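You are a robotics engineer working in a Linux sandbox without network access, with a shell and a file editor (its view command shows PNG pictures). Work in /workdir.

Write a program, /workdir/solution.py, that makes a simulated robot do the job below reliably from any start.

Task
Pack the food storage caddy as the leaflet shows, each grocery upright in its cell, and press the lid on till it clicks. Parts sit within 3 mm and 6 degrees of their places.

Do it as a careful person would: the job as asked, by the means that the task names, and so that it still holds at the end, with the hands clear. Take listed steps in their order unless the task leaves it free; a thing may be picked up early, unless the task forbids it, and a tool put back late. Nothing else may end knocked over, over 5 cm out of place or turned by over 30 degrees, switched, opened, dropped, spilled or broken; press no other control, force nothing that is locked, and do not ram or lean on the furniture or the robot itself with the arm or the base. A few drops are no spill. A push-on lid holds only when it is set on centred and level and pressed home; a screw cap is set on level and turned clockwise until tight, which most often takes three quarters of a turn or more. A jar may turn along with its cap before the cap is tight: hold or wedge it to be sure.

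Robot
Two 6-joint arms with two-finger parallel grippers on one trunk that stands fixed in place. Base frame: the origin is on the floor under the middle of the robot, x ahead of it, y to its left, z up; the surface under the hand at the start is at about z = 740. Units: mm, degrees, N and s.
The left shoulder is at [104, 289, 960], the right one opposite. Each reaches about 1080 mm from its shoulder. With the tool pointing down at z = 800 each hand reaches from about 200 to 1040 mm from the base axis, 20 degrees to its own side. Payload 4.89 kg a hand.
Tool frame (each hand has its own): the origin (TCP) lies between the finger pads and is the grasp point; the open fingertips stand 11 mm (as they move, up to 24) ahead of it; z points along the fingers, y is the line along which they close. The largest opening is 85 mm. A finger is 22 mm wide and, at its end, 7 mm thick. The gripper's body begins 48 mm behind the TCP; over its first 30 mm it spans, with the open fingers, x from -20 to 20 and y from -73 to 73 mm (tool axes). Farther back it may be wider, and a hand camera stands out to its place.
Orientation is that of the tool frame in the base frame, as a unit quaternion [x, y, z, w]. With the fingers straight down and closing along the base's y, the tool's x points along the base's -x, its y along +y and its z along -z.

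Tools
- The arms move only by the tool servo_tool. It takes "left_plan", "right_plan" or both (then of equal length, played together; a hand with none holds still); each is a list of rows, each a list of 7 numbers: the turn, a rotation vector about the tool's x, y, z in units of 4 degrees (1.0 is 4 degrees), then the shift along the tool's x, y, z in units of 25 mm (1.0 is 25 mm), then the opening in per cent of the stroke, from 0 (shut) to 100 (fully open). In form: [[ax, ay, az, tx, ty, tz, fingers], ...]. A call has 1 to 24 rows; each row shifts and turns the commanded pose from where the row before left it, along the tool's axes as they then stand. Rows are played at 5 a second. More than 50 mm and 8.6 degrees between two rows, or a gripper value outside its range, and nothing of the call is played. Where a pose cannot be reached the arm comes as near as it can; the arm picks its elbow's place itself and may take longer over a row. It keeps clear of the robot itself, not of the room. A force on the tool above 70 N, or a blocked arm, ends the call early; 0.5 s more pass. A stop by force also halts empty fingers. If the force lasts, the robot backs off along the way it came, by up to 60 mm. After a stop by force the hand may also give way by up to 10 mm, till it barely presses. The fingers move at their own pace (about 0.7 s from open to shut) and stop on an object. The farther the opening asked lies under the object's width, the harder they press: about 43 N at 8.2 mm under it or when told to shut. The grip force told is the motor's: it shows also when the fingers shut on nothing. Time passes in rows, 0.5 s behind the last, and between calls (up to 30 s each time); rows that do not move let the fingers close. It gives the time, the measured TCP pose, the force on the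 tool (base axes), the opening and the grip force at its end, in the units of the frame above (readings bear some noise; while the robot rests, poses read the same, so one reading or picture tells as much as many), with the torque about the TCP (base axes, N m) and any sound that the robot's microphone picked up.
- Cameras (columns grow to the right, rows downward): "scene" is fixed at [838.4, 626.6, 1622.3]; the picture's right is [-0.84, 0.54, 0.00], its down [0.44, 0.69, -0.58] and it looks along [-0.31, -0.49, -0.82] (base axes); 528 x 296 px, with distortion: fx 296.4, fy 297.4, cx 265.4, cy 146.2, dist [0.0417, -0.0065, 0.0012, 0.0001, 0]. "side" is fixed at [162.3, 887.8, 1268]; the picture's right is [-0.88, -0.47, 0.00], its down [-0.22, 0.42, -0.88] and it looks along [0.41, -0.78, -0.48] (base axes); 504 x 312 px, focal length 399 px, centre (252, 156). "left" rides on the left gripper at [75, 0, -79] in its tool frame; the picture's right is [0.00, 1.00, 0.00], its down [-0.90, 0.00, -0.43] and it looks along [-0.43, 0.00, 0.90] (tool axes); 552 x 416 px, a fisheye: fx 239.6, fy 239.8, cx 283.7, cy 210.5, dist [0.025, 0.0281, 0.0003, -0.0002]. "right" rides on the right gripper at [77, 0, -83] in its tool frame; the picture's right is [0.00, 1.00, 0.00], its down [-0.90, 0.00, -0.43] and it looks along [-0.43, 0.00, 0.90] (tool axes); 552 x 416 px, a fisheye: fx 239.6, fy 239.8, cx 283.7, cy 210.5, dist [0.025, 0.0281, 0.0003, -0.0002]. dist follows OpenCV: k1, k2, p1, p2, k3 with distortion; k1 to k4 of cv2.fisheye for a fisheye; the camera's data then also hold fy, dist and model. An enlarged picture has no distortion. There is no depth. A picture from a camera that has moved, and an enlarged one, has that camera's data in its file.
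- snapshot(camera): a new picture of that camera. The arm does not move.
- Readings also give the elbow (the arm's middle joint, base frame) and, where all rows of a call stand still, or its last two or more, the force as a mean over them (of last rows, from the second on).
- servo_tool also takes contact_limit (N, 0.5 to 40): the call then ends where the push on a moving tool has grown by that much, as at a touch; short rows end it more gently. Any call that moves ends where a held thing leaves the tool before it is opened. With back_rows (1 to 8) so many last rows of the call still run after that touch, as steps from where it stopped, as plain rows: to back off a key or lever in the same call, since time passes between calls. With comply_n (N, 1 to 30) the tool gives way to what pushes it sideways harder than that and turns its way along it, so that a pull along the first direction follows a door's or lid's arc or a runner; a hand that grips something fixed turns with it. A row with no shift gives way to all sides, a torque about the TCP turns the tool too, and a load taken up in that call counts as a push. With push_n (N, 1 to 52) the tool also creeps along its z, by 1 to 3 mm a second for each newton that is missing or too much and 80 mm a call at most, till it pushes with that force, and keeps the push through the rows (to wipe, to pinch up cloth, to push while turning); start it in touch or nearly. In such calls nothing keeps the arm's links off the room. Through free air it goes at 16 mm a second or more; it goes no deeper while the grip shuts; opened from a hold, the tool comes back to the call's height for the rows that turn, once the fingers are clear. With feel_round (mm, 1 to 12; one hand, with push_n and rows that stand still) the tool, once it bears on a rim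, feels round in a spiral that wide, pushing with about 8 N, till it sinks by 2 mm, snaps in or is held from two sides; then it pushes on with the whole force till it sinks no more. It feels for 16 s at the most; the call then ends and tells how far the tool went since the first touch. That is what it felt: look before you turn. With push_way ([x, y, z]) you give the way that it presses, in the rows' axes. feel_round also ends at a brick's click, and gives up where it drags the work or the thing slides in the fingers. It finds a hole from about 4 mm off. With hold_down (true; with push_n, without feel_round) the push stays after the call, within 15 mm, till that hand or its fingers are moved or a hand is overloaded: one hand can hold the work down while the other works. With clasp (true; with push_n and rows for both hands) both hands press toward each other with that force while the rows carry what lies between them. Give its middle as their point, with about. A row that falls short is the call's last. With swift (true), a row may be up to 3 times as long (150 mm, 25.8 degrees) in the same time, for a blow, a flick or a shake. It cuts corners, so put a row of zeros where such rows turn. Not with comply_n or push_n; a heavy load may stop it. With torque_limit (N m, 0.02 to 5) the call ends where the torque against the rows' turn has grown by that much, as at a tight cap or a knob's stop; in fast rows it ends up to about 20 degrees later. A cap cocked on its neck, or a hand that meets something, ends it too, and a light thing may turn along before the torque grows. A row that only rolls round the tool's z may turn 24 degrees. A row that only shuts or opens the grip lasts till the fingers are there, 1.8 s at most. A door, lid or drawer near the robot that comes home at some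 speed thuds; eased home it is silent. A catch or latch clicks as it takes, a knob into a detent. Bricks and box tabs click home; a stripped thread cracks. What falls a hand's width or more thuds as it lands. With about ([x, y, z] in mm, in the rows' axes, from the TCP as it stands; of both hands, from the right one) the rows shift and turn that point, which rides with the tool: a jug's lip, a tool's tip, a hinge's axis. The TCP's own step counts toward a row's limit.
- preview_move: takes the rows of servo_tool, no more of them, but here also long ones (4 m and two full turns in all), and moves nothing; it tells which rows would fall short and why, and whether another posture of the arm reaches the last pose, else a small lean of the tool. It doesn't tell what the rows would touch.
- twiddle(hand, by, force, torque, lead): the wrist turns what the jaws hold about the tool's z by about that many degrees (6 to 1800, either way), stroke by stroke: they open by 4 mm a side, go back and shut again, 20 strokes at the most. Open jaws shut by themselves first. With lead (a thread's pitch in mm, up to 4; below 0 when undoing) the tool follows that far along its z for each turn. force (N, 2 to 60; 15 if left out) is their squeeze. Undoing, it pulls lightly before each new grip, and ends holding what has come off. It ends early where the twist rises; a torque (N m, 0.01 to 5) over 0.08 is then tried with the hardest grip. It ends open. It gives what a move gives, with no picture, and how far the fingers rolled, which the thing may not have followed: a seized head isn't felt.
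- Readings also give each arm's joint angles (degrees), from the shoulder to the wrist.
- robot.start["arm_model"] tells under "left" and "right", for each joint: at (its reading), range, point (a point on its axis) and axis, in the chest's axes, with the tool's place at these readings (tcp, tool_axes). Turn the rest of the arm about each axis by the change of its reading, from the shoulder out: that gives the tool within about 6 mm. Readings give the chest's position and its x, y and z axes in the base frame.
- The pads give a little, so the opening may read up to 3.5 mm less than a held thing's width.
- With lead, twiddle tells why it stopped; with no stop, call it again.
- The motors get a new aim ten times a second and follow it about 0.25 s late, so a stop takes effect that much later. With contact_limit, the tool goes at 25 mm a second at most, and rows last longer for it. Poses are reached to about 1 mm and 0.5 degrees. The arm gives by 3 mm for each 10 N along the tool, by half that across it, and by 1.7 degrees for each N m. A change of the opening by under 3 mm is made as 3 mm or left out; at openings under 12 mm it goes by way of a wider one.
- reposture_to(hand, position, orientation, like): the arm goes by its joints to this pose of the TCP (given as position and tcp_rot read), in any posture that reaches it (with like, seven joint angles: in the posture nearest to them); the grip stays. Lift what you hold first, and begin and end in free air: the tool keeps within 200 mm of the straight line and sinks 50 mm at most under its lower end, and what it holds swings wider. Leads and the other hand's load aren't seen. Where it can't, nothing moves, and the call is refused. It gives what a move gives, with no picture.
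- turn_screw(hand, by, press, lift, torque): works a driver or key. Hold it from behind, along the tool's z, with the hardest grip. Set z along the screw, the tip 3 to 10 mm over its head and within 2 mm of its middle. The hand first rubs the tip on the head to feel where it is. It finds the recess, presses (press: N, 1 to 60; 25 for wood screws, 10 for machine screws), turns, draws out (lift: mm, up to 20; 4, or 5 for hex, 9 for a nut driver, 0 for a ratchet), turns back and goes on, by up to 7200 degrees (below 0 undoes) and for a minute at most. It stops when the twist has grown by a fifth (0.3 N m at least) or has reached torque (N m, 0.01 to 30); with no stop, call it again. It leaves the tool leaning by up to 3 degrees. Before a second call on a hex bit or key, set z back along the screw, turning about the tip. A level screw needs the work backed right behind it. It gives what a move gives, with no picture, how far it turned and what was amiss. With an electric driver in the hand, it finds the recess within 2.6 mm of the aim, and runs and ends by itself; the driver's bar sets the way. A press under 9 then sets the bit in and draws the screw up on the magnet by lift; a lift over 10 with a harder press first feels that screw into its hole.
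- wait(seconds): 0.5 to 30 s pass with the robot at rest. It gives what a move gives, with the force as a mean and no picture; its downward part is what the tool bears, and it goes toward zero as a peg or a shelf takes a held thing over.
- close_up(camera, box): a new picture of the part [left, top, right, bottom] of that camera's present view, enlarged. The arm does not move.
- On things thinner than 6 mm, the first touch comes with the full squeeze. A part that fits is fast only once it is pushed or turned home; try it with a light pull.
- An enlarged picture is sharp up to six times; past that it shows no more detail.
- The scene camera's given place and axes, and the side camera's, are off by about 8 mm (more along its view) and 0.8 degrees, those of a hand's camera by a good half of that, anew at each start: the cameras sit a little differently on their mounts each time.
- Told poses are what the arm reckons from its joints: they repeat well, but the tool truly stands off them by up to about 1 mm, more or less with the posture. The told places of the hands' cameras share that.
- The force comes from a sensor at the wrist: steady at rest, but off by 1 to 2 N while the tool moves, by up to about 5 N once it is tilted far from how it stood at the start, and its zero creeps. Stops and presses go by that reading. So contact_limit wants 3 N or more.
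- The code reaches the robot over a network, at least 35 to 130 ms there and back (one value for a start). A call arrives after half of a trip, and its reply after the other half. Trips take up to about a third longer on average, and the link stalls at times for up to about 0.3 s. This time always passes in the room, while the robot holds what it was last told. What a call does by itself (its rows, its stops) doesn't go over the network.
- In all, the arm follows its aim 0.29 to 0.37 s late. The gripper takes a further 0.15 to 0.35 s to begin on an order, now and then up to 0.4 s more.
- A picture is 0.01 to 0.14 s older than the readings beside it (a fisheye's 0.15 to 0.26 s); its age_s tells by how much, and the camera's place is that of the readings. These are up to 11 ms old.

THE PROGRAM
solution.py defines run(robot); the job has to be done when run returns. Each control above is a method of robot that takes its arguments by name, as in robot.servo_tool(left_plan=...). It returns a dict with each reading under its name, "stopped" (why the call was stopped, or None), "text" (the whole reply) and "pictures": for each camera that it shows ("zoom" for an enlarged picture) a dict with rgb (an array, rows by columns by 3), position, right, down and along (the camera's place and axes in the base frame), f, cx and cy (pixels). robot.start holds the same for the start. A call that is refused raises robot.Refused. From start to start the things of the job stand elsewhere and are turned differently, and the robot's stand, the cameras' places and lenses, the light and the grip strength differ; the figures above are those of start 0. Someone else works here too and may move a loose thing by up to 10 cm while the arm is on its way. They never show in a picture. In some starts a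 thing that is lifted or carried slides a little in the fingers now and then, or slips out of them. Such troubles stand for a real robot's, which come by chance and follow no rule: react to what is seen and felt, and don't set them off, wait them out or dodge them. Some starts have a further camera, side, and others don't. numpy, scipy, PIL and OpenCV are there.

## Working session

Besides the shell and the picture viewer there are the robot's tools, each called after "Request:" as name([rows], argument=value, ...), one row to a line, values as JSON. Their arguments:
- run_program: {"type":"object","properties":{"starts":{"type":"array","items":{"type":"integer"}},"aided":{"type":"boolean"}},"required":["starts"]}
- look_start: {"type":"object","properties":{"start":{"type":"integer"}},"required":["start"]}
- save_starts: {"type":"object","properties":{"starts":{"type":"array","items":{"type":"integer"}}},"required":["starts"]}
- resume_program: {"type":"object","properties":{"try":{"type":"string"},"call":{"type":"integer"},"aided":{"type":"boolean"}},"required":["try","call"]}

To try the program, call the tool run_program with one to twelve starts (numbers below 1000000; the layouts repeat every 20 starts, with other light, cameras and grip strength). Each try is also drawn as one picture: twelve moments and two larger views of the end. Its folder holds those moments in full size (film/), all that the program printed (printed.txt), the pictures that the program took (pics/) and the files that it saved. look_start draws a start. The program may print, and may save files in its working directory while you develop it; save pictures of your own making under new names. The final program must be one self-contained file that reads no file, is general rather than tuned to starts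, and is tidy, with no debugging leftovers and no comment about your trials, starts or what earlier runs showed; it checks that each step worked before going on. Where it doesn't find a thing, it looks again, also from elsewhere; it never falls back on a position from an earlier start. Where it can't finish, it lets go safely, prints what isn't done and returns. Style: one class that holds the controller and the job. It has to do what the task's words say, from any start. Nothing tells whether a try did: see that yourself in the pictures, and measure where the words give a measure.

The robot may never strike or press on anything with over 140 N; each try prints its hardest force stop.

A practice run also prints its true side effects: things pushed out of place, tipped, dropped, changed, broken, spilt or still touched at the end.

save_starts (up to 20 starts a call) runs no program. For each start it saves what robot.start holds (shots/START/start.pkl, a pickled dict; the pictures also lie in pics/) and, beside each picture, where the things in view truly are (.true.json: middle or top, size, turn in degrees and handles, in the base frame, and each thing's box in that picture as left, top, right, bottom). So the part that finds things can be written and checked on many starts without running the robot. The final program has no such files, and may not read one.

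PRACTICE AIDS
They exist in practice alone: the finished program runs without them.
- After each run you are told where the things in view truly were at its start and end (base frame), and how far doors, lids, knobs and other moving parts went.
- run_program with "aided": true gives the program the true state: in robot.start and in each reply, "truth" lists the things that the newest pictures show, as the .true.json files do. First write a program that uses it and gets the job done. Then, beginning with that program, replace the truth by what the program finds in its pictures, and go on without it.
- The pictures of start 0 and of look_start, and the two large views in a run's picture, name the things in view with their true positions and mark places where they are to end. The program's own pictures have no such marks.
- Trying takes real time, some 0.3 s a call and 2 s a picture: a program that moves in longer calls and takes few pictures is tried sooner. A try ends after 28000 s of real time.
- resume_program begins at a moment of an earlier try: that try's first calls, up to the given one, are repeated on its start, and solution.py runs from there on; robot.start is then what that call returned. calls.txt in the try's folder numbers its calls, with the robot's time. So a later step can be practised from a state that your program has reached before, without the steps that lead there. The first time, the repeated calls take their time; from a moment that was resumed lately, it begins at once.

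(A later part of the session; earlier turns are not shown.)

```bash
cd /workdir && sed -n 720,1060p dev/main.py
```

```text
            for tint, pixels, normals, slopes in edges(guess @ pose(change[:3], change[3:])):
                fall = strength(tint, pixels[:, None] + normals[:, None] * offsets[:, None] * scale, normals[:, None])
                peaks = np.zeros_like(fall)
                peaks[:, 1:-1] = fall[:, 1:-1] * (fall[:, 1:-1] >= np.maximum(fall[:, :-2], fall[:, 2:]))
                best = (np.clip(peaks, 0, 1.5) * np.exp(-0.5 * (offsets / window) ** 2)).argmax(1)
                rows.append(np.einsum("ni,nij->nj", normals, slopes) / scale)
                misses.append(offsets[best])
                strengths.append(np.clip(peaks[np.arange(len(best)), best], 0, 1))
            if sum(map(len, rows)) < 30:
                return guess, 0.0
            rows, misses, strengths = map(np.concatenate, (rows, misses, strengths))
            weights = strengths ** 2 / (1 + (misses / window) ** 2) ** 2
            prior = (1.5 / spread) ** 2
            change = change + np.linalg.solve(rows.T * weights @ rows + np.diag(prior),
                                              rows.T @ (weights * misses) - prior * change)
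            support = np.mean((strengths > 0.4) & (abs(misses) < 0.7))
        return guess @ pose(change[:3], change[3:]), support

    def measure(self, thing, *spreads):
        """Takes a thing's pose from a close picture; tells whether it is there.

        A later, wider spread is believed only if it fits better than the one before.
        """
        view = self.close_up(placed(thing.pose, self.surroundings(thing.kind)))
        solids = [(self.pose_in_hand(view) if other is self.held else other.pose, other.kind,
                   -1.2 if other.state == "packed" else 2)
                  for other in self.others(thing) if other.name not in ("caddy", "lid")
                  and not (thing is self.caddy and other.thin and other is not self.held)]
        outlines = thing.kind.outlines
        if thing is self.caddy and self.held and self.held.name == "lid":
            outlines = outlines + [(placed(inv(thing.pose) @ other.pose, corners), tint) for other in self.things
                                   if other.name in ("jar", "saltine stack") for corners, tint in other.kind.outlines]
        best, needed = None, 0.55
        for spread in spreads:
            guess = thing.pose if spread is OFFERED else levelled(thing.pose)
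            found, support = self.fit(view, thing.kind, guess, spread, outlines, solids)
            if support > needed:
                best, needed = found, support + 0.04
            if needed > 1:
                break
        if best is not None:
            self.update(thing, best)
        return best is not None

    def update(self, thing, at):
        if thing is self.caddy:
            for other in self.things[1:]:
                if other is not self.held and self.in_caddy(other.pose[:3, 3]):
                    other.pose = at @ inv(thing.pose) @ other.pose
        thing.pose = at

    def in_caddy(self, points):
        x, y, _ = placed(inv(self.caddy.pose), points).T
        return outside(x, y, 0, *self.caddy.kind.footprint) < -1.5

    @staticmethod
    def surroundings(kind):
        points = np.vstack([corners for corners, _ in kind.outlines + (kind.carried or [])])
        return points + np.sign(points) * (6, 6, 0)

    def pose_in_hand(self, view):
        return view.told @ inv(self.bracket[view.hand]) @ inv(self.held.grip)

    def measure_held(self):
        """Sees how the carried thing now sits in the fingers; tells whether it could."""
        thing = self.held
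        if thing.thin and thing.grip[0, 3] < -20:  # behind the fingers, where only the other hand sees it
            return True
        view = self.close_up(placed(self.tool(self.hand) @ inv(thing.grip), self.surroundings(thing.kind)))
        guess = self.pose_in_hand(view)
        for spread in {"short partition": [EDGE_ON], "long partition": [HELD]}.get(thing.name, [HELD, ASKEW]):
            found, support = self.fit(view, thing.kind, guess, spread, thing.kind.carried or thing.kind.outlines)
            if support > 0.65:
                thing.grip = inv(found) @ guess @ thing.grip
                return True
        return False

    def show_held(self):
        """Has the other hand see how a partition sits in the fingers: its own hand sees only its edge."""
        holder, thing = self.hand, self.held
        self.travel(self.handier(holder, pose(MEETING), thing.grip) @ thing.grip, rest=2)
        found = guess = self.tool(holder) @ inv(thing.grip)
        self.hand, self.held = OTHER[holder], None
        try:
            self.stand_at(self.aim_camera(placed(guess, (0, 0, 25)), 300, 90 * SIDE[holder], 45))
            view = self.close_up(placed(guess, thing.kind.body * (1.2, 1, 1.4)))
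        finally:
            self.use(holder)
            self.held = thing
        faces = [(corners, thing.kind.outlines[0][1]) for _, corners in thing.kind.parts]
        for _ in range(3):
            found, support = self.fit(view, thing.kind, found, FACE_ON, faces)
        if support < 0.55:
            self.set_down()
            raise self.mislaid(thing, "did not sit well in the fingers")
        slide = inv(found) @ guess
        thing.grip = pose(slide[:3, 3] * (1, 0, 1), turn_of(slide) * (0, 1, 0)) @ thing.grip

    # ---------------------------------------------------------------- keeping track

    def others(self, thing):
        return [other for other in self.things if other is not thing and other.state != "lost"]

    def packed(self):
        return [thing for thing in self.things if thing.state == "packed"]

    def steps_left(self):
        return [step for step in self.steps if all(thing.step is not step for thing in self.packed())]

    @staticmethod
    def mislaid(thing, why):
        """Marks a thing as one to be looked for, and gives the setback to raise."""
        thing.state = "lost"
        return RuntimeError(f"the {thing.name} {why}")

    def with_label_in_front(self, at, views):
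        """The caddy's pose, turned about if its label is on the other wall."""
        label = box(range(-30, 31, 5), [-68], (26, 30, 34))
        return max((at, at @ pose(turn=(0, 0, 180))),
                   key=lambda way: self.share(views, "yellow", placed(way, label)).mean())

    def take_stock(self):
        """Calibrates both cameras and finds the caddy and all that goes into it."""
        self.use("right")
        self.views = []
        for hand in SIDE:
            views = self.survey(hand)
            self.calibrate(views)
            for view in views:
                self.colours(view)
            self.table_colour[hand] = np.median([view.table for view in views], 0)
            self.views += views
        names = ["caddy"] + [name for name, _, _ in LEAFLET]
        for name in dict.fromkeys(names):
            found = self.candidates(name, self.views)[:names.count(name)]
            found += [pose((630, 0, TABLE))] * (names.count(name) - len(found))
            self.things += [SimpleNamespace(name=name, kind=KINDS[name], pose=at, thin="partition" in name,
                                            state="standing", step=None, origin=None, tried=[]) for at in found]
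        self.caddy, partitions = self.things[0], [thing.pose for thing in self.things if thing.thin]
        middle = np.mean(partitions, 0)[:2, 3]
        self.rack = SimpleNamespace(kind=RACK, pose=pose((*middle, TABLE), (0, 0, yaw_of(partitions[0]))))
        self.map_foreign_things()
        if not self.recognise_caddy(self.views):
            self.search_caddy()

    def map_foreign_things(self):
        """Notes all else that stands on the table: the columns through which no picture shows the table."""
        grid = box(range(300, 1000, 10), range(-660, 660, 10), TABLE + np.arange(10, 250, 10)).reshape(-1, 24, 3)
        grid = grid[np.all([outside(*placed(inv(known.pose), grid[:, 0]).T[:2], 0, *known.kind.footprint) > 20
                            for known in self.things + [self.rack]], 0)]
        self.foreign = KDTree(grid[np.minimum.accumulate(self.share(self.views, "other", grid), 1) > 0.85])

    def recognise_caddy(self, views, *area):
        """Takes a close look at each place where the pictures seem to show the caddy."""
        last = self.caddy.pose
        for guess in self.candidates("caddy", views, *area)[:3]:
            self.update(self.caddy, self.with_label_in_front(guess, views))
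            self.use_for(guess[:2, 3])
            self.stand_at(downward((*guess[:2, 3], self.level() + 20)))
            if self.measure(self.caddy, STANDING):
                return True
        self.update(self.caddy, last)
        return False

    def search_caddy(self):
        """Looks for the caddy round the place where it was, then farther off; gives the setback to raise."""
        print("Looking for the caddy.")
        spot = self.caddy.pose[:2, 3]
        for shift in ((0, 0), (0, 200), (0, -200)):
            if self.recognise_caddy(self.look_round(spot + shift, STEEP), spot + shift, (260, 260)):
                return RuntimeError("the caddy was not where it had been")
        raise LookupError("the caddy cannot be found")

    def search(self, thing):
        """Looks for a thing round its last place and, failing that, all over the table, till two looks agree."""
        print(f"Looking for the {thing.name}.")
        origin, thing.origin, middle = thing.origin, None, (0, 0, thing.kind.height / 2)
        if thing.thin and origin is not None and tilt_of(origin) < 1 and apart(thing.pose, origin) < 20:
            thing.pose, thing.state = origin, "standing"
            return
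        spot = placed(thing.pose, middle) + (0, 0, 1000)
        for _ in range(7):
            self.use_for(spot[:2])
            at, score = self.locate(thing, self.look_round(spot[:2], ASLANT), spot[:2], (220, 220))
            if score < 0.11:
                at, _ = self.locate(thing, self.survey("left") + self.survey("right"), (600, 0), (400, 560))
            elif norm(placed(at, middle) - spot) < 10:
                break
            spot = placed(at, middle)
        else:
            raise LookupError(f"the {thing.name} cannot be found")
        thing.pose = at
        if thing.name == "saltine stack":
            thing.pose = self.right_way_up(thing)
        stands = thing.pose[2, 2] > 0.995 and thing.pose[2, 3] < TABLE + 5 and not self.in_caddy(thing.pose[:3, 3])
        thing.state = "standing" if stands and not thing.thin else "fallen"

    # ---------------------------------------------------------------- planning

    @staticmethod
    def grip_of(kind, lean):
        """The tool's pose in the frame of a thing that it holds."""
        return downward((0, 0, kind.height - kind.depth), 0, lean) @ pose((0, 0, -fingertip(kind.width)))

    def effort(self, hand, tool):
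        """How near a tool pose is to the arm's limits."""
        wrist = self.wrist(hand, tool)
        if wrist.spare < 8 or abs(wrist.roll) > 163:
            return np.inf
        from_other_arm = norm(placed(tool, (0, 0, -242))[:2] - (100, -350 * SIDE[hand]))
        return max(0, 40 - wrist.spare) / 16 + max(0, abs(wrist.roll) - 130) / 30 + max(0, 350 - from_other_arm) / 25

    def strain(self, hand, at, grip):
        """How awkward it is for a hand to hold a thing upright at this pose and to lift it there."""
        tool = raised(at, TABLE + CARRY - at[2, 3]) @ grip
        return self.effort(hand, tool) + (yaw_of(tool) / 100) ** 2 if abs(yaw_of(tool)) <= 110 else np.inf

    def crowding(self, thing, at):
        """How near the open fingers would come to the things round this one."""
        reach = thing.kind.gape / 2 + 12
        x, y, _ = placed(at, box((-11, 0, 11), (-reach, reach), [0])).T
        room = min(outside(x - other.pose[0, 3], y - other.pose[1, 3], yaw_of(other.pose), *other.kind.footprint).min()
                   for other in self.others(thing))
        return max(0, 20 - room) / 5

    def tightness(self, things, points):
        """How near points come to these things."""
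        gaps = []
        for thing in things:
            x, y, z = placed(inv(thing.pose), points).T
            aside = outside(x, y, 0, *thing.kind.footprint)
            gap = np.max([aside, z - thing.kind.body[:, 2].max(), -z], 0)
            gaps.append(np.maximum(gap, np.minimum(-3 - aside, z - FLOOR)) if thing is self.caddy else gap)
            if thing.kind.crest:
                gaps.append(np.max([outside(x, y, 0, *thing.kind.crest), z - thing.kind.height, -z], 0))
        return max(0, 10 - np.min(gaps)) ** 2 / 12

    def hindrance(self, thing, points):
        """How near points come to anything but this thing."""
        gap = self.foreign.query(points, distance_upper_bound=20)[0].min()
        return self.tightness(self.others(thing) + [self.rack], points) + max(0, 20 - gap) / 3

    def plan(self, thing, target):
        """The easiest way for one hand to take a thing to a pose, or to that pose turned about."""
        takes = [upright(thing.pose, yaw_of(thing.pose) + turn) for turn in range(0, 360, thing.kind.period or 15)]
        room = [self.crowding(thing, at) for at in takes]
        best = SimpleNamespace(cost=np.inf)
        for hand, lean in product(SIDE, (0, 8, 15, -8, -15)):
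            grip = self.grip_of(thing.kind, lean)
            costs = np.add([self.strain(hand, at, grip) for at in takes], room)
            cost = costs.min() + self.strain(hand, self.handier(hand, target, grip), grip)
            cost += abs(lean) / 5 + 0.3 * (hand != self.hand)
            if cost < best.cost:
                best = SimpleNamespace(cost=cost, hand=hand, grip=grip, take=takes[costs.argmin()])
        return best

    def handier(self, hand, at, grip):
        """This pose or the same turned about, whichever is easier on the arm."""
        return min((at, at @ pose(turn=(0, 0, 180))), key=lambda way: self.strain(hand, way, grip))

    def holds(self, thing):
        """All ways to close the fingers on a thing as it lies.

        Each is the thing's pose once it is gripped, the tool's pose, the width between the fingers and a cost.
        """
        kind = thing.kind
        for turn in range(0, 360, kind.period or 15):
            at = thing.pose @ pose(turn=(0, 0, turn))
            if thing.thin:
                yield from self.pinches(kind, at)
                continue
            for lean, shallow in product((0, 15, -15), (0, 1)):
                yield at, at @ raised(self.grip_of(kind, lean), 10 * shallow), kind.width, 1.5 * shallow
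            for lean, roll in product((75, 90, 105, 135) if thing.name != "lid" else (), (0, 180)):
                tips = at @ downward((0, 0, 20), 0, -lean) @ pose((0, 0, 12), (0, 0, roll))
                yield at, tips @ pose((0, 0, -fingertip(kind.width))), kind.width, 0

    def pinches(self, kind, at):
        """The holds on a partition: on its faces along its top, which may right it a little, or across its tab."""
        beside = np.arange(kind.footprint[0] - 20, 30, -12)
        for along, lean, skew in product([0, *beside, *-beside], (0, 15, -15), (0, 10, -10, 20, -20, 33, -33)):
            spot, pivot = pose((along, 0, -20 * bool(along))), pose((0, 0, kind.height - kind.depth / 2))
            righted = at @ spot @ pivot @ pose(turn=(skew, 0, 0)) @ inv(spot @ pivot)
            cost = abs(along) / 50 + (along < 0) + abs(skew) / 8
            yield righted, righted @ spot @ self.grip_of(kind, lean), kind.width, cost
        for lean, roll in product((60, 75, 90, 105), (0, 180)):
            tips = at @ pose((0, 0, 54), (lean, 0, 0)) @ downward((0, 11, 0), 90 + roll)
            tips = downward(tips[:3, 3], yaw_of(tips)) if tips[2, 2] < -0.985 else tips
            yield at, tips @ pose((0, 0, -fingertip(TAB))), TAB, 0

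    def plan_retrieval(self, thing, target):
        """The safest way to take a thing that does not stand as it should."""
        best = SimpleNamespace(cost=np.inf)
        for (at, tool, width, cost), hand, margin in product(self.holds(thing), SIDE, (20, 10)):
            if tool[2, 2] > -0.6 or (width != thing.kind.width and margin > 10):
                continue
            grip, bearer = inv(at) @ tool, hand
            cost += self.effort(hand, tool) + self.effort(hand, raised(tool, CARRY)) + tilt_of(tool) / 12 - margin / 20
            cost += 6 * sum(norm(earlier[:3, 3] - tool[:3, 3]) < 14 and abs(earlier[:3, 1] @ tool[:3, 1]) > 0.97
                            for earlier in thing.tried)
            if cost >= best.cost:
                continue
            swept = placed(tool, np.vstack([gripper(width + margin) - (0, 0, back) for back in (0, 12, 25, 45, 70)]))
            cost += self.hindrance(thing, swept) + 1.5 * max(0, TABLE + 4 - swept[:, 2].min())
            if not self.from_above(grip):
                cost, bearer = cost + 2 + self.plan_meeting(hand, thing, grip).cost, OTHER[hand]
            top_grip = self.grip_of(thing.kind, 0)
            cost += min(4, self.strain(bearer, self.handier(bearer, target, top_grip), top_grip))
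            if cost < best.cost:
                best = SimpleNamespace(cost=cost, hand=hand, at=at, tool=tool, swept=swept,
                                       width=width, gape=width + margin)
        return best

    @staticmethod
    def from_above(grip):
        return grip[2, 2] < -0.8

    def plan_meeting(self, giver, thing, grip):
        """How to hold a thing out so that the other hand can take it by its top; both hands slant inward."""
        sum_way, cross_way = grip[:3, 2] + (0, 0, -1), grip[:3, 2] - (0, 0, -1)
        axes, _ = Rotation.align_vectors([(0, 0, -1), (0, -SIDE[giver], 0)], [sum_way, cross_way])
        offered = pose(turn=axes.as_rotvec(degrees=True)) @ pose((0, 0, -thing.kind.height / 2))
        best = SimpleNamespace(cost=np.inf)
        for turn in (0, 180):
            taking = pose(turn=(0, 0, turn)) @ self.receiving_grip(thing)
            gap = KDTree(placed(grip, gripper(50))).query(placed(taking, gripper(thing.kind.gape)))[0].min()
            for yaw in (0, 25, -25):
                at = pose(MEETING, (0, 0, yaw)) @ offered
                cost = (self.effort(giver, at @ grip) + self.effort(OTHER[giver], at @ taking)
                        + abs(yaw) / 50 + turn / 360 + max(0, 30 - gap) / 4)
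                if cost < best.cost:
                    best = SimpleNamespace(cost=cost, giving=at @ grip, turn=turn)
        return best

    def receiving_grip(self, thing):
        """The grip with which a hand takes a thing from the other one: a partition is taken beside its tab."""
        return pose(np.multiply((48, 0, -22), thing.thin)) @ self.grip_of(thing.kind, 0)

    def halfway_place(self, thing):
        """A free spot on the table where one hand can leave a thing for the other."""
        spots = box(range(380, 760, 20), range(-200, 201, 20), [TABLE])
```

```bash
cd /workdir && sed -n 1060,1377p dev/main.py
```

```text
        spots = box(range(380, 760, 20), range(-200, 201, 20), [TABLE])
        around = circles(thing.kind.footprint[0] + 35, 20)[::4]
        clutter = self.share(self.views, "other", spots[:, None] + np.r_[around, around * (0.4, 0.4, 1)]).max(1)

        def cost(spot, mess):
            at = pose(spot)
            return (20 * mess + 10 * max(self.crowding(thing, upright(at, yaw)) for yaw in (0, 45, 90, 135))
                    + sum(self.strain(hand, at, self.grip_of(thing.kind, 0)) for hand in SIDE)
                    + apart(at, self.caddy.pose) / 200)

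        return pose(spots[np.argmin(list(map(cost, spots, clutter)))])

    # ---------------------------------------------------------------- handling

    def pick(self, thing, plan):
        """Picks up a standing thing after two close looks; one that proves to lean is left for retrieving."""
        kind = thing.kind
        self.use(plan.hand)
        floor = TABLE + kind.base
        thing.pose = raised(plan.take, floor - plan.take[2, 3])

        def grasp(height=0):
            yaw = yaw_of(thing.pose if kind.period else plan.take)
            x, y, _ = placed(thing.pose, (0, 0, kind.height - kind.depth))
            return pose((x, y, floor + height), (0, 0, yaw)) @ plan.grip

        for height in (CARRY - 30, kind.depth + 12):
            self.travel(grasp(height) @ pose((-40 * thing.thin, 0, 0)), opening=STROKE, rest=2)
            if not self.measure(thing, LEANING if thing.thin else STANDING):
                raise self.mislaid(thing, "is not where it was")
        if tilt_of(thing.pose) > 5:
            thing.state = "fallen"
            raise RuntimeError(f"the {thing.name} leans")
        self.go(grasp(kind.depth + 12), opening=kind.gape, rest=4)
        if self.move(grasp(), step=5, contact_limit=6, rest=1):
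            raise self.mislaid(thing, "was in the fingers' way")
        self.clasp(thing, kind.width, kind.gape)
        thing.grip, thing.origin, self.held = plan.grip, grasp() @ inv(plan.grip), thing
        self.go(grasp(20), step=10)
        self.go(grasp(CARRY), step=30)

    def clasp(self, thing, width, gape, slack=4):
        """Shuts the fingers on a thing where the hand stands."""
        self.move(self.aim[self.hand], opening=max(0, width - 9), rest=3)
        span = self.reading[self.hand + "_gripper_width"]
        if not -min(4, width / 2) < span - width < slack:
            self.move(self.aim[self.hand], opening=gape, rest=3)
            self.move(self.aim[self.hand] @ pose((0, 0, -40)), step=15)
            raise self.mislaid(thing, "was not caught by the fingers")
        thing.free, self.heard = max(width + 10, thing.kind.free), ""

    def make_room(self, plan):
        """Sets a packed grocery aside that is in the way of this hold and easier to take; tells whether it did."""
        for other in self.packed():
            if not other.thin and self.tightness([other], plan.swept) > 5:
                removal = self.plan_retrieval(other, other.pose)
                if removal.cost < min(plan.cost - 3, HOPELESS):
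                    self.retrieve(other, removal)
                    self.set_down()
                    return True
        return False

    def draw_clear(self, thing):
        """Draws a fallen partition into the open under the closed fingertips, if it has room to move."""
        face = placed(thing.pose, box(np.linspace(-1, 1, 21) * thing.kind.footprint[0], [0], (0, 50))) + (0, 0, 10)
        heading = np.degrees(np.arctan2(thing.pose[1, 0], thing.pose[0, 0]))
        hold = downward((*placed(thing.pose, (0, 0, 65))[:2], TABLE + 40), heading + 90)
        room = placed(hold, np.r_[gripper(TAB + 30), box((-30, 30), (-30, 0, 30), [20])])
        leeway = np.minimum(self.foreign.query(face)[0], 25)
        ways = [way for way in np.vstack([circles(length, 0)[::2] for length in (15, 30, 55, 80)])
                if (self.in_caddy(face + way) == self.in_caddy(face.mean(0))).all()
                and (self.foreign.query(face + way)[0] > leeway - 5).all()]
        if not ways:
            return
        shift = min(ways, key=lambda way: self.hindrance(thing, room + way) + abs(norm(way) - 55) / 40
                    + self.hindrance(thing, np.r_[face + way, face + way / 2]))
        tips = [downward(placed(thing.pose, (along, 0, 44)) + (0, 0, fingertip(0)), yaw)
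                for along, yaw in product((-40, 40), range(-90, 91, 15))]
        hand, tool = min(product(SIDE, tips), key=lambda pair: sum(
            self.effort(pair[0], at) + self.hindrance(thing, placed(at, gripper(0)) + (0, 0, 10))
            for at in (pair[1], pose(shift / 2) @ pair[1], pose(shift) @ pair[1])))
        self.use(hand)
        thing.state, thing.tried = "lost", []
        self.travel(raised(tool, 70), opening=0, rest=2)
        if not self.move(raised(tool, 12), step=4, contact_limit=5):
            self.move(raised(tool, -6), step=1.2, contact_limit=4)
        self.move(pose(shift) @ self.aim[hand], step=4, push_n=6, contact_limit=15)
        self.move(raised(self.tool(hand), 70), step=15)
        raise RuntimeError(f"the {thing.name} had to be drawn clear")

    def retrieve(self, thing, plan):
        """Picks up a thing that has fallen, leans, lies on something or stands in the caddy."""
        self.use(plan.hand)
        thing.state = "lost"
        thing.tried.append(plan.tool)
        self.opening[self.hand] = plan.gape
        self.travel(plan.tool @ pose((0, 0, -70)), contact_limit=8, rest=2)
        beyond = 5 * (plan.width != thing.kind.width)
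        if not self.move(plan.tool @ pose((0, 0, -6)), step=4, contact_limit=5):
            self.move(plan.tool @ pose((0, 0, beyond)), step=1.2, contact_limit=4)
        if (inv(self.tool(self.hand)) @ plan.tool)[2, 3] > 7:
            self.move(plan.tool @ pose((0, 0, -60)), step=15)
            raise self.mislaid(thing, "could not be got at")
        tool = self.aim[self.hand]
        self.clasp(thing, plan.width, plan.gape, 11 if thing.thin else 4)  # a wedged one lies across the fingers
        thing.grip, thing.state, self.held = inv(plan.at) @ tool, "standing", thing
        thing.origin = None if self.from_above(thing.grip) else plan.at
        stuck = self.move(tool @ pose((0, 0, -25)), step=5, contact_limit=25, rest=2)
        if stuck or self.reading[self.hand + "_gripper_width"] > plan.width + 4:
            self.move(tool, step=5, contact_limit=8)
            self.release()
            raise self.mislaid(thing, "did not come free")
        self.go(raised(self.aim[self.hand], CARRY), step=20)

    def hand_over(self, thing):
        """Passes a thing that is held by its side to the other hand, which takes it by its top."""
        giver, kind = self.hand, thing.kind
        plan, top_grip = self.plan_meeting(giver, thing, thing.grip), self.receiving_grip(thing)
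        self.travel(plan.giving, rest=2)
        thing.pose = self.let_go().pose @ pose(turn=(0, 0, plan.turn))
        self.hand = OTHER[giver]
        try:
            for back in (100, 45):
                self.travel(thing.pose @ top_grip @ pose((0, 0, -back)), opening=70, rest=2)
            self.measure(thing, OFFERED)
            tool = thing.pose @ top_grip
            self.go(tool @ pose((0, 0, -35)), opening=kind.gape + 4, rest=3)
            self.go(tool, step=5, contact_limit=6, rest=1)
            self.clasp(thing, kind.width, kind.gape)
        except RuntimeError:
            self.move(self.aim[self.hand] @ pose((0, 0, -60)))
            self.use(giver)
            self.held = thing
            self.set_down()
            raise self.mislaid(thing, "could not be passed to the other hand")
        self.hand = giver
        self.go(self.aim[giver], opening=self.reading[giver + "_gripper_width"] + 14, rest=3)
        self.go(self.aim[giver] @ pose((0, 0, -70)), step=15)
        self.use(OTHER[giver])
        thing.grip, thing.origin, self.held = top_grip, None, thing

    def fetch(self, name, target):
        """Picks up the handiest thing of this name that is not yet packed; one that went astray comes first."""
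        loose = [thing for thing in self.things if thing.name == name and thing.state != "packed"]
        loose = [thing for thing in loose if thing.state != "standing"][:1] or loose
        thing = loose[0]
        if thing.state == "lost":
            self.search(thing)
        while thing.state == "fallen":
            plan = self.plan_retrieval(thing, target)
            if plan.cost < np.inf and self.make_room(plan):
                continue
            doubt = plan.cost + 3 * len(thing.tried)
            if thing.thin and tilt_of(thing.pose) > 25 and doubt > (21 if thing.tried else HOPELESS):
                self.draw_clear(thing)
            if plan.cost > HOPELESS:
                raise self.mislaid(thing, "cannot be taken safely as it seems to lie")
            return self.retrieve(thing, plan)
        plan, thing = min(((self.plan(thing, target), thing) for thing in loose), key=lambda pair: pair[0].cost)
        if plan.cost == np.inf:
            plan = self.plan(thing, self.halfway_place(thing))
        if plan.cost == np.inf:
            raise self.mislaid(thing, "stands out of reach")
        return self.pick(thing, plan)

    def lower(self, at):
        """Lets the held thing straight down till it touches; tells how far above this pose that is."""
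        tool = raised(self.aim[self.hand], (at @ self.held.grip - self.aim[self.hand])[2, 3])
        if not self.move(raised(tool, 3), step=4, contact_limit=5):
            self.move(raised(tool, -6), step=1.2, contact_limit=4)
        return self.tool(self.hand)[2, 3] - tool[2, 3]

    def let_go(self):
        thing, self.held = self.held, None
        thing.pose = self.tool(self.hand) @ inv(thing.grip)
        return thing

    def release(self):
        thing = self.let_go()
        self.go(self.aim[self.hand], opening=thing.free, rest=3)
        self.go(raised(self.aim[self.hand], thing.kind.depth + 25), step=15)

    def set_down(self):
        """Puts the held thing back where it came from or, if it has no such place, on a free spot."""
        thing, at = self.held, self.held.origin
        if at is None:
            at = self.handier(self.hand, self.halfway_place(thing), thing.grip)
        self.travel(raised(at, 35) @ thing.grip)
        self.lower(at)
        self.release()
        if thing.thin:
            thing.state = "lost"

    def put(self, seat):
        """Brings the held thing down on a pose given in the caddy's frame."""
        thing = self.held
        target = self.handier(self.hand, self.caddy.pose @ seat, thing.grip)
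        if self.strain(self.hand, target, thing.grip) > 100:
            thing.origin = None
            self.set_down()
            raise RuntimeError(f"the {thing.name} is left for the other hand")
        seat = inv(self.caddy.pose) @ target

        def place(height):
            at = levelled(self.caddy.pose) @ seat
            return raised(at, TABLE + height - at[2, 3])

        for height in (CARRY, 82 if thing.thin else 100):
            self.travel(place(height) @ thing.grip, rest=2)
            if not self.measure_held():
                if not thing.thin:
                    self.set_down()
                    thing.state = "lost"
                raise RuntimeError(f"the {thing.name} does not sit well in the fingers")
            if not self.measure(self.caddy, STEADY, STANDING):
                raise self.search_caddy()
        self.go(place(height) @ thing.grip)
        near = 66 if thing.thin or thing.name == "lid" else 24
        self.go(place(near) @ thing.grip, step=4.5, contact_limit=5)
        self.settle(place(near) @ thing.grip)
        if self.lower(place(seat[2, 3])) > 18:
            raise RuntimeError(f"the {thing.name} does not go down")

    def press_lid(self):
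        """Presses the lid straight down till it clicks."""
        for force in (40, 52):
            way = (-self.tool(self.hand)[2, :3]).tolist()
            self.move(self.aim[self.hand], rest=20, push_n=force, push_way=way)
            self.aim[self.hand] = self.tool(self.hand)
            if "snap" in self.heard or "click" in self.heard:
                return
        raise RuntimeError("the lid did not click")

    def inspect(self, thing):
        """Looks whether a packed thing sits in its place; if it does not, its step is to be done again."""
        step = thing.step
        for shift in ((-30, 0, -45), (-50, 0, -95)) if thing.thin else ((0, 0, 0), (-20, 0, -50)):
            tool = self.handier(self.hand, self.caddy.pose @ step.seat, thing.grip) @ thing.grip
            self.travel(raised(tool, thing.kind.depth + 25) @ pose(shift), roughly=True, opening=STROKE, rest=4)
            steady = self.measure(self.caddy, STEADY, STANDING)
            thing.pose = self.caddy.pose @ step.seat
            if self.measure(thing, STEADY, SEATED):
                break
        else:
            raise self.mislaid(thing, "is not seen in its place") if steady else self.search_caddy()
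        error = inv(self.caddy.pose @ step.seat) @ thing.pose
        askew = abs(wrapped(yaw_of(error), thing.kind.period)) if thing.kind.period else 0
        if norm(error[:2, 3]) > step.tolerance or abs(error[2, 3]) > 4 or askew > 4:
            thing.state = "fallen"
            step.tolerance += 0.2
            raise RuntimeError(f"the {thing.name} does not sit in its place")
        step.tolerance = max(step.tolerance, 2.4)

    def review(self):
        """Looks again at all that is packed and could still be set right."""
        packed = self.packed()
        for thing in reversed(packed):
            if not thing.thin or thing.name == packed[-1].name:
                at = self.handier(self.hand, self.caddy.pose @ thing.step.seat, thing.grip)
                if self.strain(self.hand, at, thing.grip) == np.inf:
                    self.use(OTHER[self.hand])
                self.inspect(thing)

    def attempt(self, step):
        """Makes one attempt at a step of the leaflet, going on from where the last one ended."""
        self.rise()
        step.stuck = step.stuck + 1 if self.held else 0
        if self.held and (step.stuck >= 3 or self.held.name != step.name):
            self.set_down()
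            self.review()
        elif step.name == "lid" and not self.held and self.things[-1].state == "standing":
            self.review()
        if not self.held:
            self.fetch(step.name, self.caddy.pose @ step.seat)
        thing = self.held
        if not self.from_above(thing.grip):
            self.hand_over(thing)
        elif thing.thin and step.attempts > 1:
            self.show_held()
        self.put(step.seat)
        if step.name == "lid":
            self.press_lid()
        self.release()
        thing.state, thing.step = "packed", step
        if step.name != "lid":
            self.inspect(thing)

    def pack(self, step):
        if step.attempts == ATTEMPTS:
            raise RuntimeError(f"the {step.name} could not be put in its place")
        step.attempts += 1
        try:
            self.attempt(step)
        except self.setbacks as setback:
            print(f"Setback: {setback}.")

    def withdraw(self):
        """Sets down what is still held and takes the hand clear."""
        for _ in range(3):
            with suppress(*self.setbacks):
                if self.held:
                    self.set_down()
                return self.park()
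        print(f"The {self.hand} hand could not be taken clear.")

    def do_job(self):
        try:
            self.take_stock()
            while self.steps_left():
                self.pack(self.steps_left()[0])
            print("The caddy is packed and its lid has clicked.")
        except (LookupError, *self.setbacks) as trouble:
            print(f"Stopped: {trouble}. Not done: {', '.join(step.name for step in self.steps_left())}.")
        self.withdraw()


def run(robot):
    CaddyPacker(robot).do_job()
```

```bash
cd /workdir && cat dev/lg.sh; sh dev/lg.sh 033_start72 625 690 | cut -c1-230; cat runs/033_start72/printed.txt | cut -c1-200 | head -80
```

```text
cd /workdir; awk -v a=$2 -v b=$3 '{n=substr($1,2)+0} n>=a&&n<=b' runs/$1/log.txt | grep -v -E "TEXT|${4:-NOTHING}" | sed 's/  */ /g; s/STOP stopped in row/STOP/; s/([a-z]* hand): the force.*//; s/contact_limit/cl/; s/; the commanded.*//; s/partition/p./' | cut -c1-160
[626] mv l [603.5 -74. 938. ] yaw -0.0 {'opening': 85.3} e [-1. 1.6 0.2] [-0.1 0. -0.3] F [3.0, -2.4, 1.4] w 85.1 0.1 t 1050.4 
[628] mv l [ 454. -104.5 944. ] yaw 40.0 {'opening': 85.3} e [-1.1 -0.1 0.2] [-0. -0. 0.1] F [-0.1, -0.1, -0.1] w 85.1 0.1 t 1053.3 
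[630] mv l [ 465.9 -168.7 959. ] yaw 80.0 {'opening': 85.3} e [-1. -0.7 1.1] [-0. -0.2 0.1] F [-0.6, 0.6, -0.1] w 85.1 0.1 t 1055.8 
[632] mv l [375.1 -80.7 950.4] yaw -0.0 {'opening': 85.3} e [-0.7 1.1 0.3] [-0.2 0. 0. ] F [-0.7, -0.3, -0.7] w 85.1 0.1 t 1059.2 
[633] LOCATE 11 saltine stack 0.45 [482. -82. 864.] tilt 1 err [-0. -0. -1.] true tilt 0
[634] mv l [ 461.2 -137.7 1042.2] yaw 70.0 {'opening': 85.3} e [-1. -0.7 0.4] [-0.1 -0.3 -0. ] F [-1.2, 0.1, -0.1] w 85.1 0.1 t 1064.7 
[636] mv l [ 422.6 -81.2 1042.2] yaw -0.0 {'opening': 85.3} e [-0.4 0.7 0.1] [-0.4 -0. -0.1] F [-1.0, 0.0, -0.5] w 85.1 0.0 t 1067.8 
[638] mv l [ 566.2 -81.2 1032.1] yaw -0.0 {'opening': 85.3} e [-0.9 0.9 0.2] [-0.1 -0. -0.1] F [2.1, -1.3, 0.9] w 85.1 0.0 t 1070.3 
[640] mv l [ 462.5 -25.6 1042.2] yaw -70.0 {'opening': 85.3} e [0.2 1.2 0. ] [ 0.1 0.3 -0. ] F [0.9, -0.3, -0.4] w 85.1 0.0 t 1073.8 
[641] SEARCHED saltine stack fallen [482. -82. 864.] tilt 1 err [-0. -0. -1.] true tilt 0
[641] RETRIEVE saltine stack cost -0.2 left tilt 1 roll 128 grip [ 0. 0. 83.] [ 0. -0. -1.] gape 68.5 skew 0 tight 0.0
[642] mv l [ 471.7 -53.3 1008. ] yaw 12.7 e [-1.1 0.6 -0.7] [-0.3 -0. -0.1] F [0.6, -0.2, 0.4] w 68.4 0.1 t 1076.9 
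[643] mv l [480.8 -81.1 973.7] yaw 89.6 {'cl': 8} e [-1.2 -0.8 -0.3] [ 0. -0.2 -0. ] F [0.4, -0.5, -0.1] w 68.4 0.0 t 1080.1 
[644] mv l [481.7 -81.6 909.8] yaw 89.6 {'cl': 5} e [-1.3 -0.5 -0.4] [ 0. -0.2 -0. ] F [0.4, -0.8, -0.1] w 68.4 0.0 t 1084.0 
[645] mv l [481.7 -81.6 903.8] yaw 89.6 {'cl': 4} e [-1.1 -0.8 -0.3] [ 0. -0.2 -0. ] F [0.3, -0.9, 0.0] w 68.4 0.1 t 1085.8 
[646] mv l [481.7 -81.6 903.8] yaw 89.6 {'opening': 39.5} e [-1.1 -0.8 -0.4] [ 0. -0.2 -0. ] F [0.4, -0.8, 0.5] w 48.8 35.4 t 1087.9 
[647] mv l [481.4 -81.4 928.8] yaw 89.6 {'cl': 25} e [-1.1 -0.6 -0. ] [ 0. -0.2 -0. ] F [-0.1, -0.4, -1.3] w 48.8 35.4 t 1090.1 
[648] mv l [ 481.4 -81.4 1053.8] yaw 89.6 e [-0.8 -0.6 -0.6] [ 0. -0.2 -0. ] F [0.1, -0.8, -1.4] w 48.8 35.9 t 1092.2 
[649] mv l [ 609.7 -13.7 1000.9] yaw -8.9 e [-0.7 1.5 -0.3] [-0.2 0.1 -0.1] F [-0.3, -0.5, -0.7] w 48.8 35.8 t 1095.6 
[650] mv l [738. 53.9 948. ] yaw -87.6 e [1.1 0.8 0.1] [-0.2 0.1 -0.3] F [-0.1, -0.7, -0.6] w 48.8 35.4 t 1098.7 
[651] FIT 130 saltine stack HELD sup 0.99 d [-0.6 0.6 -1.3] [ 0.1 0.1 -0.3] at [739.6 56.1 863.6] true-est(tool) [ 0.2 -0.4 -0.4] yaw 0.6 tilt 1
[652] FIT 131 caddy sup 0.83 d [ 1.1 -0.2 -0.2] [-0.1 -0. -0.4] at [738.3 20.6 740.3] true-est(tool) [ 0.4 -0.3 0.3] yaw -0.0 tilt 0
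[652] FIT 132 caddy sup 0.83 d [ 1.2 -0.2 -0.2] [-0.1 -0. -0.4] at [738.3 20.6 740.3] true-est(tool) [ 0.4 -0.3 0.3] yaw -0.0 tilt 0
[653] mv l [736.7 53.7 924.3] yaw -87.7 e [1.4 0.5 0.1] [-0.2 0.2 0. ] F [0.7, -0.6, -1.0] w 48.8 35.6 t 1101.3 
[654] FIT 133 saltine stack HELD sup 1.00 d [ 0.1 0.1 -0.1] [ 0.1 0. -0. ] at [737.8 56. 839.8] true-est(tool) [ 0.3 -0.6 -0.2] yaw -0.1 tilt 1
[655] FIT 134 caddy sup 0.85 d [-0.4 0.1 -0. ] [-0.1 -0. -0. ] at [738.7 20.6 740.3] true-est(tool) [ 0.5 -0.7 0.3] yaw -0.0 tilt 0
[655] FIT 135 caddy sup 0.85 d [-0.4 0.1 -0. ] [-0.1 -0. -0. ] at [738.7 20.6 740.3] true-est(tool) [ 0.5 -0.7 0.3] yaw -0.0 tilt 0
[656] mv l [737.1 53.8 924.4] yaw -87.7 e [ 1.3 -0.1 0.2] [-0.3 0.2 0. ] F [0.5, -0.7, -1.0] w 48.8 36.1 t 1103.6 
[657] mv l [737.1 53.8 848.4] yaw -87.7 {'cl': 5} e [ 0.8 -0.1 -65.9] [-0.3 0.2 0. ] F [1.2, -0.4, 0.6] w 48.8 35.4 t 1105.1 STOP 4 
[657] SETBACK the left hand did not get through (stopped in row 4 
[658] mv l [737.3 54.7 949.4] yaw -87.7 e [ 0.4 0. -0.2] [0.5 0. 0. ] F [0.9, -1.2, -1.2] w 48.8 35.3 t 1106.3 
[659] mv l [737.1 53.8 949.4] yaw -87.7 e [0.6 0.9 0.1] [ 0.4 -0.2 0. ] F [0.2, -0.8, -0.7] w 48.8 35.9 t 1107.7 
[660] FIT 136 saltine stack HELD sup 0.99 d [-0.1 0.1 0. ] [0.1 0. 0.1] at [737.7 54.6 864.9] true-est(tool) [ 0.4 -1. -0. ] yaw -0.1 tilt 0
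[661] FIT 137 caddy sup 0.81 d [ 0.3 -0.2 0.1] [-0.1 -0. -0. ] at [738.4 20.8 740.4] true-est(tool) [ 0.3 -0.4 0.4] yaw -0.0 tilt 0
[661] FIT 138 caddy sup 0.81 d [ 0.3 -0.2 0.1] [-0.1 -0. -0. ] at [738.4 20.8 740.4] true-est(tool) [ 0.3 -0.4 0.4] yaw -0.0 tilt 0
[662] mv l [736.9 53.9 924.4] yaw -87.8 e [ 1. 0.5 -0.3] [ 0.3 -0.2 -0. ] F [0.4, -0.6, -0.3] w 48.8 35.5 t 1110.4 
[663] FIT 139 saltine stack HELD sup 0.99 d [-0. 0.1 -0. ] [0.1 0. 0.1] at [737.1 55.1 840.3] true-est(tool) [ 0.8 -0.3 -0.7] yaw -0.2 tilt 0
[664] FIT 140 caddy sup 0.86 d [-0.2 -0. -0.1] [-0.1 -0. -0. ] at [738.6 20.8 740.3] true-est(tool) [ 0.3 -0.6 0.3] yaw -0.0 tilt 0
[664] FIT 141 caddy sup 0.86 d [-0.2 -0. -0.1] [-0.1 -0. -0. ] at [738.6 20.8 740.3] true-est(tool) [ 0.3 -0.6 0.3] yaw -0.0 tilt 0
[665] mv l [737.1 54. 924.4] yaw -87.9 e [ 0.9 0.2 -0.4] [ 0.2 -0.1 -0.1] F [0.8, -0.8, -0.5] w 48.8 35.5 t 1112.7 
[666] mv l [737.1 54. 848.4] yaw -87.9 {'cl': 5} e [ 0.3 0. -65.8] [ 0.2 -0.1 -0.1] F [0.7, -0.6, 0.4] w 48.8 35.3 t 1114.2 STOP 5 
[666] SETBACK the left hand did not get through (stopped in row 5 
[667] mv l [737.6 54.5 949.4] yaw -87.7 e [ 0.1 -0.1 -0.2] [ 0.2 0.2 -0. ] F [0.1, -0.3, -1.4] w 48.8 35.1 t 1115.4 
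[668] mv l [737.1 54. 949.4] yaw -87.9 e [-0.2 -0. -0. ] [ 0.5 0.1 -0.1] F [0.3, -0.1, -1.3] w 48.8 35.9 t 1116.7 
[669] FIT 142 saltine stack HELD sup 0.99 d [-0. 0. 0.] [0. 0. 0.1] at [736.6 54.4 865. ] true-est(tool) [ 0.8 -1. 0.1] yaw -0.3 tilt 0
[670] FIT 143 caddy sup 0.83 d [ 0.1 0.2 -0. ] [-0.1 -0. 0. ] at [738.5 20.7 740.3] true-est(tool) [ 0.4 -0.5 0.3] yaw -0.0 tilt 0
[670] FIT 144 caddy sup 0.83 d [ 0.1 0.2 -0. ] [-0.1 -0. 0. ] at [738.5 20.7 740.3] true-est(tool) [ 0.4 -0.5 0.3] yaw -0.0 tilt 0
[671] mv l [737.1 53.8 924.4] yaw -87.9 e [-0.1 0.1 -0. ] [ 0.4 0.1 -0.2] F [0.0, -0.9, -0.5] w 48.8 36.3 t 1119.4 
[672] FIT 145 saltine stack HELD sup 0.99 d [-0.1 0.1 0. ] [0. 0. 0.1] at [736.7 54.4 840.1] true-est(tool) [ 0.8 -1.1 0.1] yaw -0.3 tilt 0
[673] FIT 146 caddy sup 0.86 d [-0.1 0.1 0.1] [-0.1 -0. -0. ] at [738.6 20.5 740.4] true-est(tool) [ 0.5 -0.6 0.4] yaw 0.0 tilt 0
[673] FIT 147 caddy sup 0.86 d [-0.1 0.1 0.1] [-0.1 -0. -0. ] at [738.6 20.5 740.4] true-est(tool) [ 0.5 -0.6 0.4] yaw 0.0 tilt 0
[674] mv l [737.2 53.7 924.3] yaw -88.0 e [-0.1 -0. -0.1] [0.4 0.2 0.2] F [-0.2, -1.1, -0.3] w 48.8 36.0 t 1121.7 
[675] mv l [737.2 53.7 848.3] yaw -88.0 {'cl': 5} e [ -0.1 -0.6 -66. ] [0.3 0.2 0.2] F [0.4, -0.5, 0.8] w 48.8 35.9 t 1123.2 STOP 5 
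[675] SETBACK the left hand did not get through (stopped in row 5 
[676] mv l [737.2 53.8 949.3] yaw -88.2 e [-0.1 -0.2 0. ] [ 0.1 -0.1 0. ] F [0.2, -0.1, -1.1] w 48.8 35.8 t 1124.4 
[677] mv l [480.3 -80.2 949.3] yaw -0.0 e [ 0.3 -1.1 0.6] [-0. -0.1 -0.3] F [0.8, -0.7, -0.7] w 48.8 36.2 t 1127.9 
[678] mv l [480.3 -80.2 859.3] yaw -0.0 e [ -2.7 -3. -18.9] [-0. -0.6 -0.2] F [-2.7, -0.6, 43.7] w 49.5 40.9 t 1129.1 
[679] mv l [480.3 -80.2 859.3] yaw -0.0 e [ -3.3 -3.6 -16.8] [ 0.5 -0.3 -0. ] F [0.7, -1.3, 3.8] w 51.3 41.7 t 1130.2 STOP 1 
[679] SETBACK the left hand did not get through (stopped in row 1 
[680] mv l [483.6 -83.7 949.3] yaw -0.0 e [0.3 0.5 0.4] [ 0. -0. -0.] F [0.3, -1.2, -1.6] w 51.3 40.7 t 1131.5 
[681] mv l [480.3 -80.2 859.3] yaw -0.0 e [ -1.5 -0.9 -16.4] [ 0.3 -0.2 -0.1] F [-6.4, 3.2, 39.9] w 51.7 41.1 t 1133.3 
[682] mv l [480.3 -80.2 859.3] yaw -0.0 e [ -2.3 -1.4 -15.7] [ 0.6 -0.2 -0. ] F [0.0, 0.0, 1.9] w 51.9 40.6 t 1134.5 STOP 1 
[682] SETBACK the left hand did not get through (stopped in row 1 
[683] mv l [482.6 -81.5 949.3] yaw -0.0 e [-0.1 0.3 -0.2] [0. 0. 0.] F [-0.1, -0.7, -0.9] w 51.9 40.6 t 1135.9 
[684] mv l [480.3 -80.2 859.3] yaw -0.0 e [ -1.8 -1. -15. ] [ 0.2 -0. 0.1] F [-1.4, 3.2, 36.5] w 52.8 40.2 t 1137.7 
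[685] mv l [480.3 -80.2 859.3] yaw -0.0 e [ -2. -1.1 -14.8] [ 0.5 -0.1 0.1] F [-4.1, 2.6, 66.2] w 53.2 40.2 t 1138.6 
[686] mv l [482.3 -81.2 827.3] yaw -0.1 {'cl': 5} e [ -1.3 -1.4 -46.6] [ 0.1 -0. -0. ] F [0.7, -1.2, 1.7] w 53.2 40.6 t 1139.4 STOP 1 
[686] short 49.65928878734303
[687] mv l [483.3 -81.8 874. ] yaw -0.1 {'opening': 58.5} e [ 0.2 0.3 -0. ] [0. 0. 0.] F [0.8, -0.9, -0.1] w 58.3 0.0 t 1141.5 
[688] mv l [483.3 -81.8 923. ] yaw -0.1 e [ 0. 0.4 -0.1] [-0. -0.1 0. ] F [0.4, -0.4, -1.1] w 58.3 0.1 t 1143.1 
[688] REVIEW
[689] MOVED saltine stack [587. -87. 764.] yaw 139.0 tilt 90 nearest before 94 tool at [483.3 -81.4 923.1]
[689] mv l [669.9 51.8 910. ] yaw -43.0 e [0.2 0.8 0.1] [0.1 0.2 0.3] F [0.7, -0.5, -0.2] w 58.3 0.1 t 1145.0 
[690] mv l [669.9 51.8 870. ] yaw -43.0 {'opening': 85.3} e [0.7 0.5 0.7] [-0.1 0.1 0.2] F [0.3, -0.7, -0.1] w 85.1 0.1 t 1146.8 
Setback: the short partition slipped out of the fingers.
Looking for the short partition.
Setback: the jar slipped out of the fingers.
Looking for the jar.
Setback: the saltine stack does not sit in its place.
Setback: the saltine stack could not be got at.
Setback: the saltine stack could not be got at.
Looking for the saltine stack.
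Setback: the saltine stack could not be got at.
Looking for the saltine stack.
Setback: the saltine stack could not be got at.
Looking for the saltine stack.
Setback: the saltine stack does not sit well in the fingers.
Looking for the saltine stack.
Setback: the left hand did not get through (stopped in row 4 (left hand): the force on the tool changed by as much as was asked).
Setback: the left hand did not get through (stopped in row 5 (left hand): the force on the tool changed by as much as was asked).
Setback: the left hand did not get through (stopped in row 5 (left hand): the force on the tool changed by as much as was asked).
Setback: the left hand did not get through (stopped in row 1 (left hand): the force on the tool passed its limit at 82 N (the readings are from after the stop)).
Setback: the left hand did not get through (stopped in row 1 (left hand): the force on the tool passed its limit at 76 N (the readings are from after the stop)).
Looking for the saltine stack.
Setback: the right hand did not get through (stopped in row 4 (right hand): the force on the tool changed by as much as was asked).
Setback: the left hand did not get through (stopped in row 5 (left hand): the force on the tool changed by as much as was asked).
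Setback: the left hand did not get through (stopped in row 4 (left hand): the force on the tool changed by as much as was asked).
Setback: the left hand did not get through (stopped in row 4 (left hand): the force on the tool changed by as much as was asked).
Setback: the left hand did not get through (stopped in row 4 (left hand): the force on the tool changed by as much as was asked).
Stopped: the saltine stack could not be put in its place. Not done: saltine stack, saltine stack, jar, lid.
```

```bash
cd /workdir && cat dev/x_slip.py; cat dev/mk.sh; ls dev
```

```text
class Slip(Dev):
    most = 14
    ODDS = ODDS if 'ODDS' in globals() else {'partition': 0.6, '': 0.35}
    def __init__(s, robot):
        super().__init__(robot)
        s.rng = np.random.default_rng(int(abs(robot.start['pictures']['scene']['rgb'].astype(int).sum())) + SEED); s.fuse = None
    def pack(s, step):
        if not step.attempts:
            p = next(v for k, v in s.ODDS.items() if k in step.name)
            s.fuse = int(s.rng.choice([1, 1, 2, 2, 2, 3])) if s.rng.random() < p else None
            s.nsearch = 0; s.most = 5
            if 'partition' not in step.name and step.name != 'lid' and s.rng.random() < OFF:
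                s.fuse = None; seat = step.seat; r = 7 if 'salt' in step.name else 5
                d = np.array([s.rng.choice([-r, r]), -np.sign(seat[1, 3]) * r, 0]); step.seat = pose(d) @ seat; s.note('SLIP offset', step.name, d)
                k = KINDS[step.name]; depth = k.depth; k.depth = 13 if step.name != 'jar' else 9; step.tolerance = 20
                super().pack(step); step.seat = seat; k.depth = depth; step.tolerance = 2.6
                return
        super().pack(step)
    def move(s, goal, **kw):
        if s.held and s.fuse is not None and norm(goal[:3, 3] - s.aim[s.hand][:3, 3]) > 10 and 'contact_limit' not in kw:
            s.fuse -= 1
            if s.fuse < 0:
                s.fuse = None; real = s.robot; key = s.hand + '_plan'; wide = min(100, 100 * (s.reading[s.hand + '_gripper_width'] + 9) / STROKE)
                class Cut:
                    def servo_tool(c, **k):
                        rows = [r for r in k[key] if any(r[:6])]; n = int(s.rng.integers(min(2, len(rows)), len(rows) + 1)); rows = [list(r) for r in rows[:n]]
                        for r in rows[-3:]: r[6] = wide
                        real.servo_tool(**{key: rows + [[0] * 6 + [wide]] * 3})
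                        return real.servo_tool(**{key: [[0] * 6 + [k[key][0][6]]] * 4})
                s.robot = Cut(); s.note('SLIP', s.held.name)
                try: return super().move(goal, **kw)
                finally: s.robot = real
        return super().move(goal, **kw)
def run(robot):
    d = Slip(robot)
    try: d.do_job()
    except Exception: d.note(traceback.format_exc()); print(traceback.format_exc()[-100:])
    d.save()
SEED = 3; OFF = 0.1; Slip.ODDS = {"partition": 0.45, "lid": 0.5, "": 0.25}
cd /workdir; cat dev/main.py dev/tail.py $1 > solution.py; python -m py_compile solution.py
a1.py
a2.py
a3.py
a4.py
a5.py
a6.py
a7.py
acc.py
allfit.py
b1.py
b2.py
b3.py
b4.py
ba.py
base.py
c1.py
c2.py
c3.py
c4.py
cad0.py
cad1.py
cadv.py
cb.py
cb2.py
cb3.py
cb4.py
chk.py
ct.py
ct2.py
drops.py
ed.py
end028.txt
ev.sh
fin.py
ft.py
gv.py
lf.py
lg.sh
loc.py
lt.py
lv.py
lv3.py
main.py
main_v1.py
main_v10.py
main_v2.py
main_v3.py
main_v4.py
main_v5.py
main_v6.py
main_v7.py
main_v8.py
main_v9.py
mk.sh
mont.py
ob.py
pr.py
refit.py
runloc.sh
sh.py
shl.py
shl2.py
summ.py
t1.py
t2.py
t3.py
t4.py
tail.py
tr.py
x_drop.py
x_pinch.py
x_rec.py
x_res.py
x_slip.py
```

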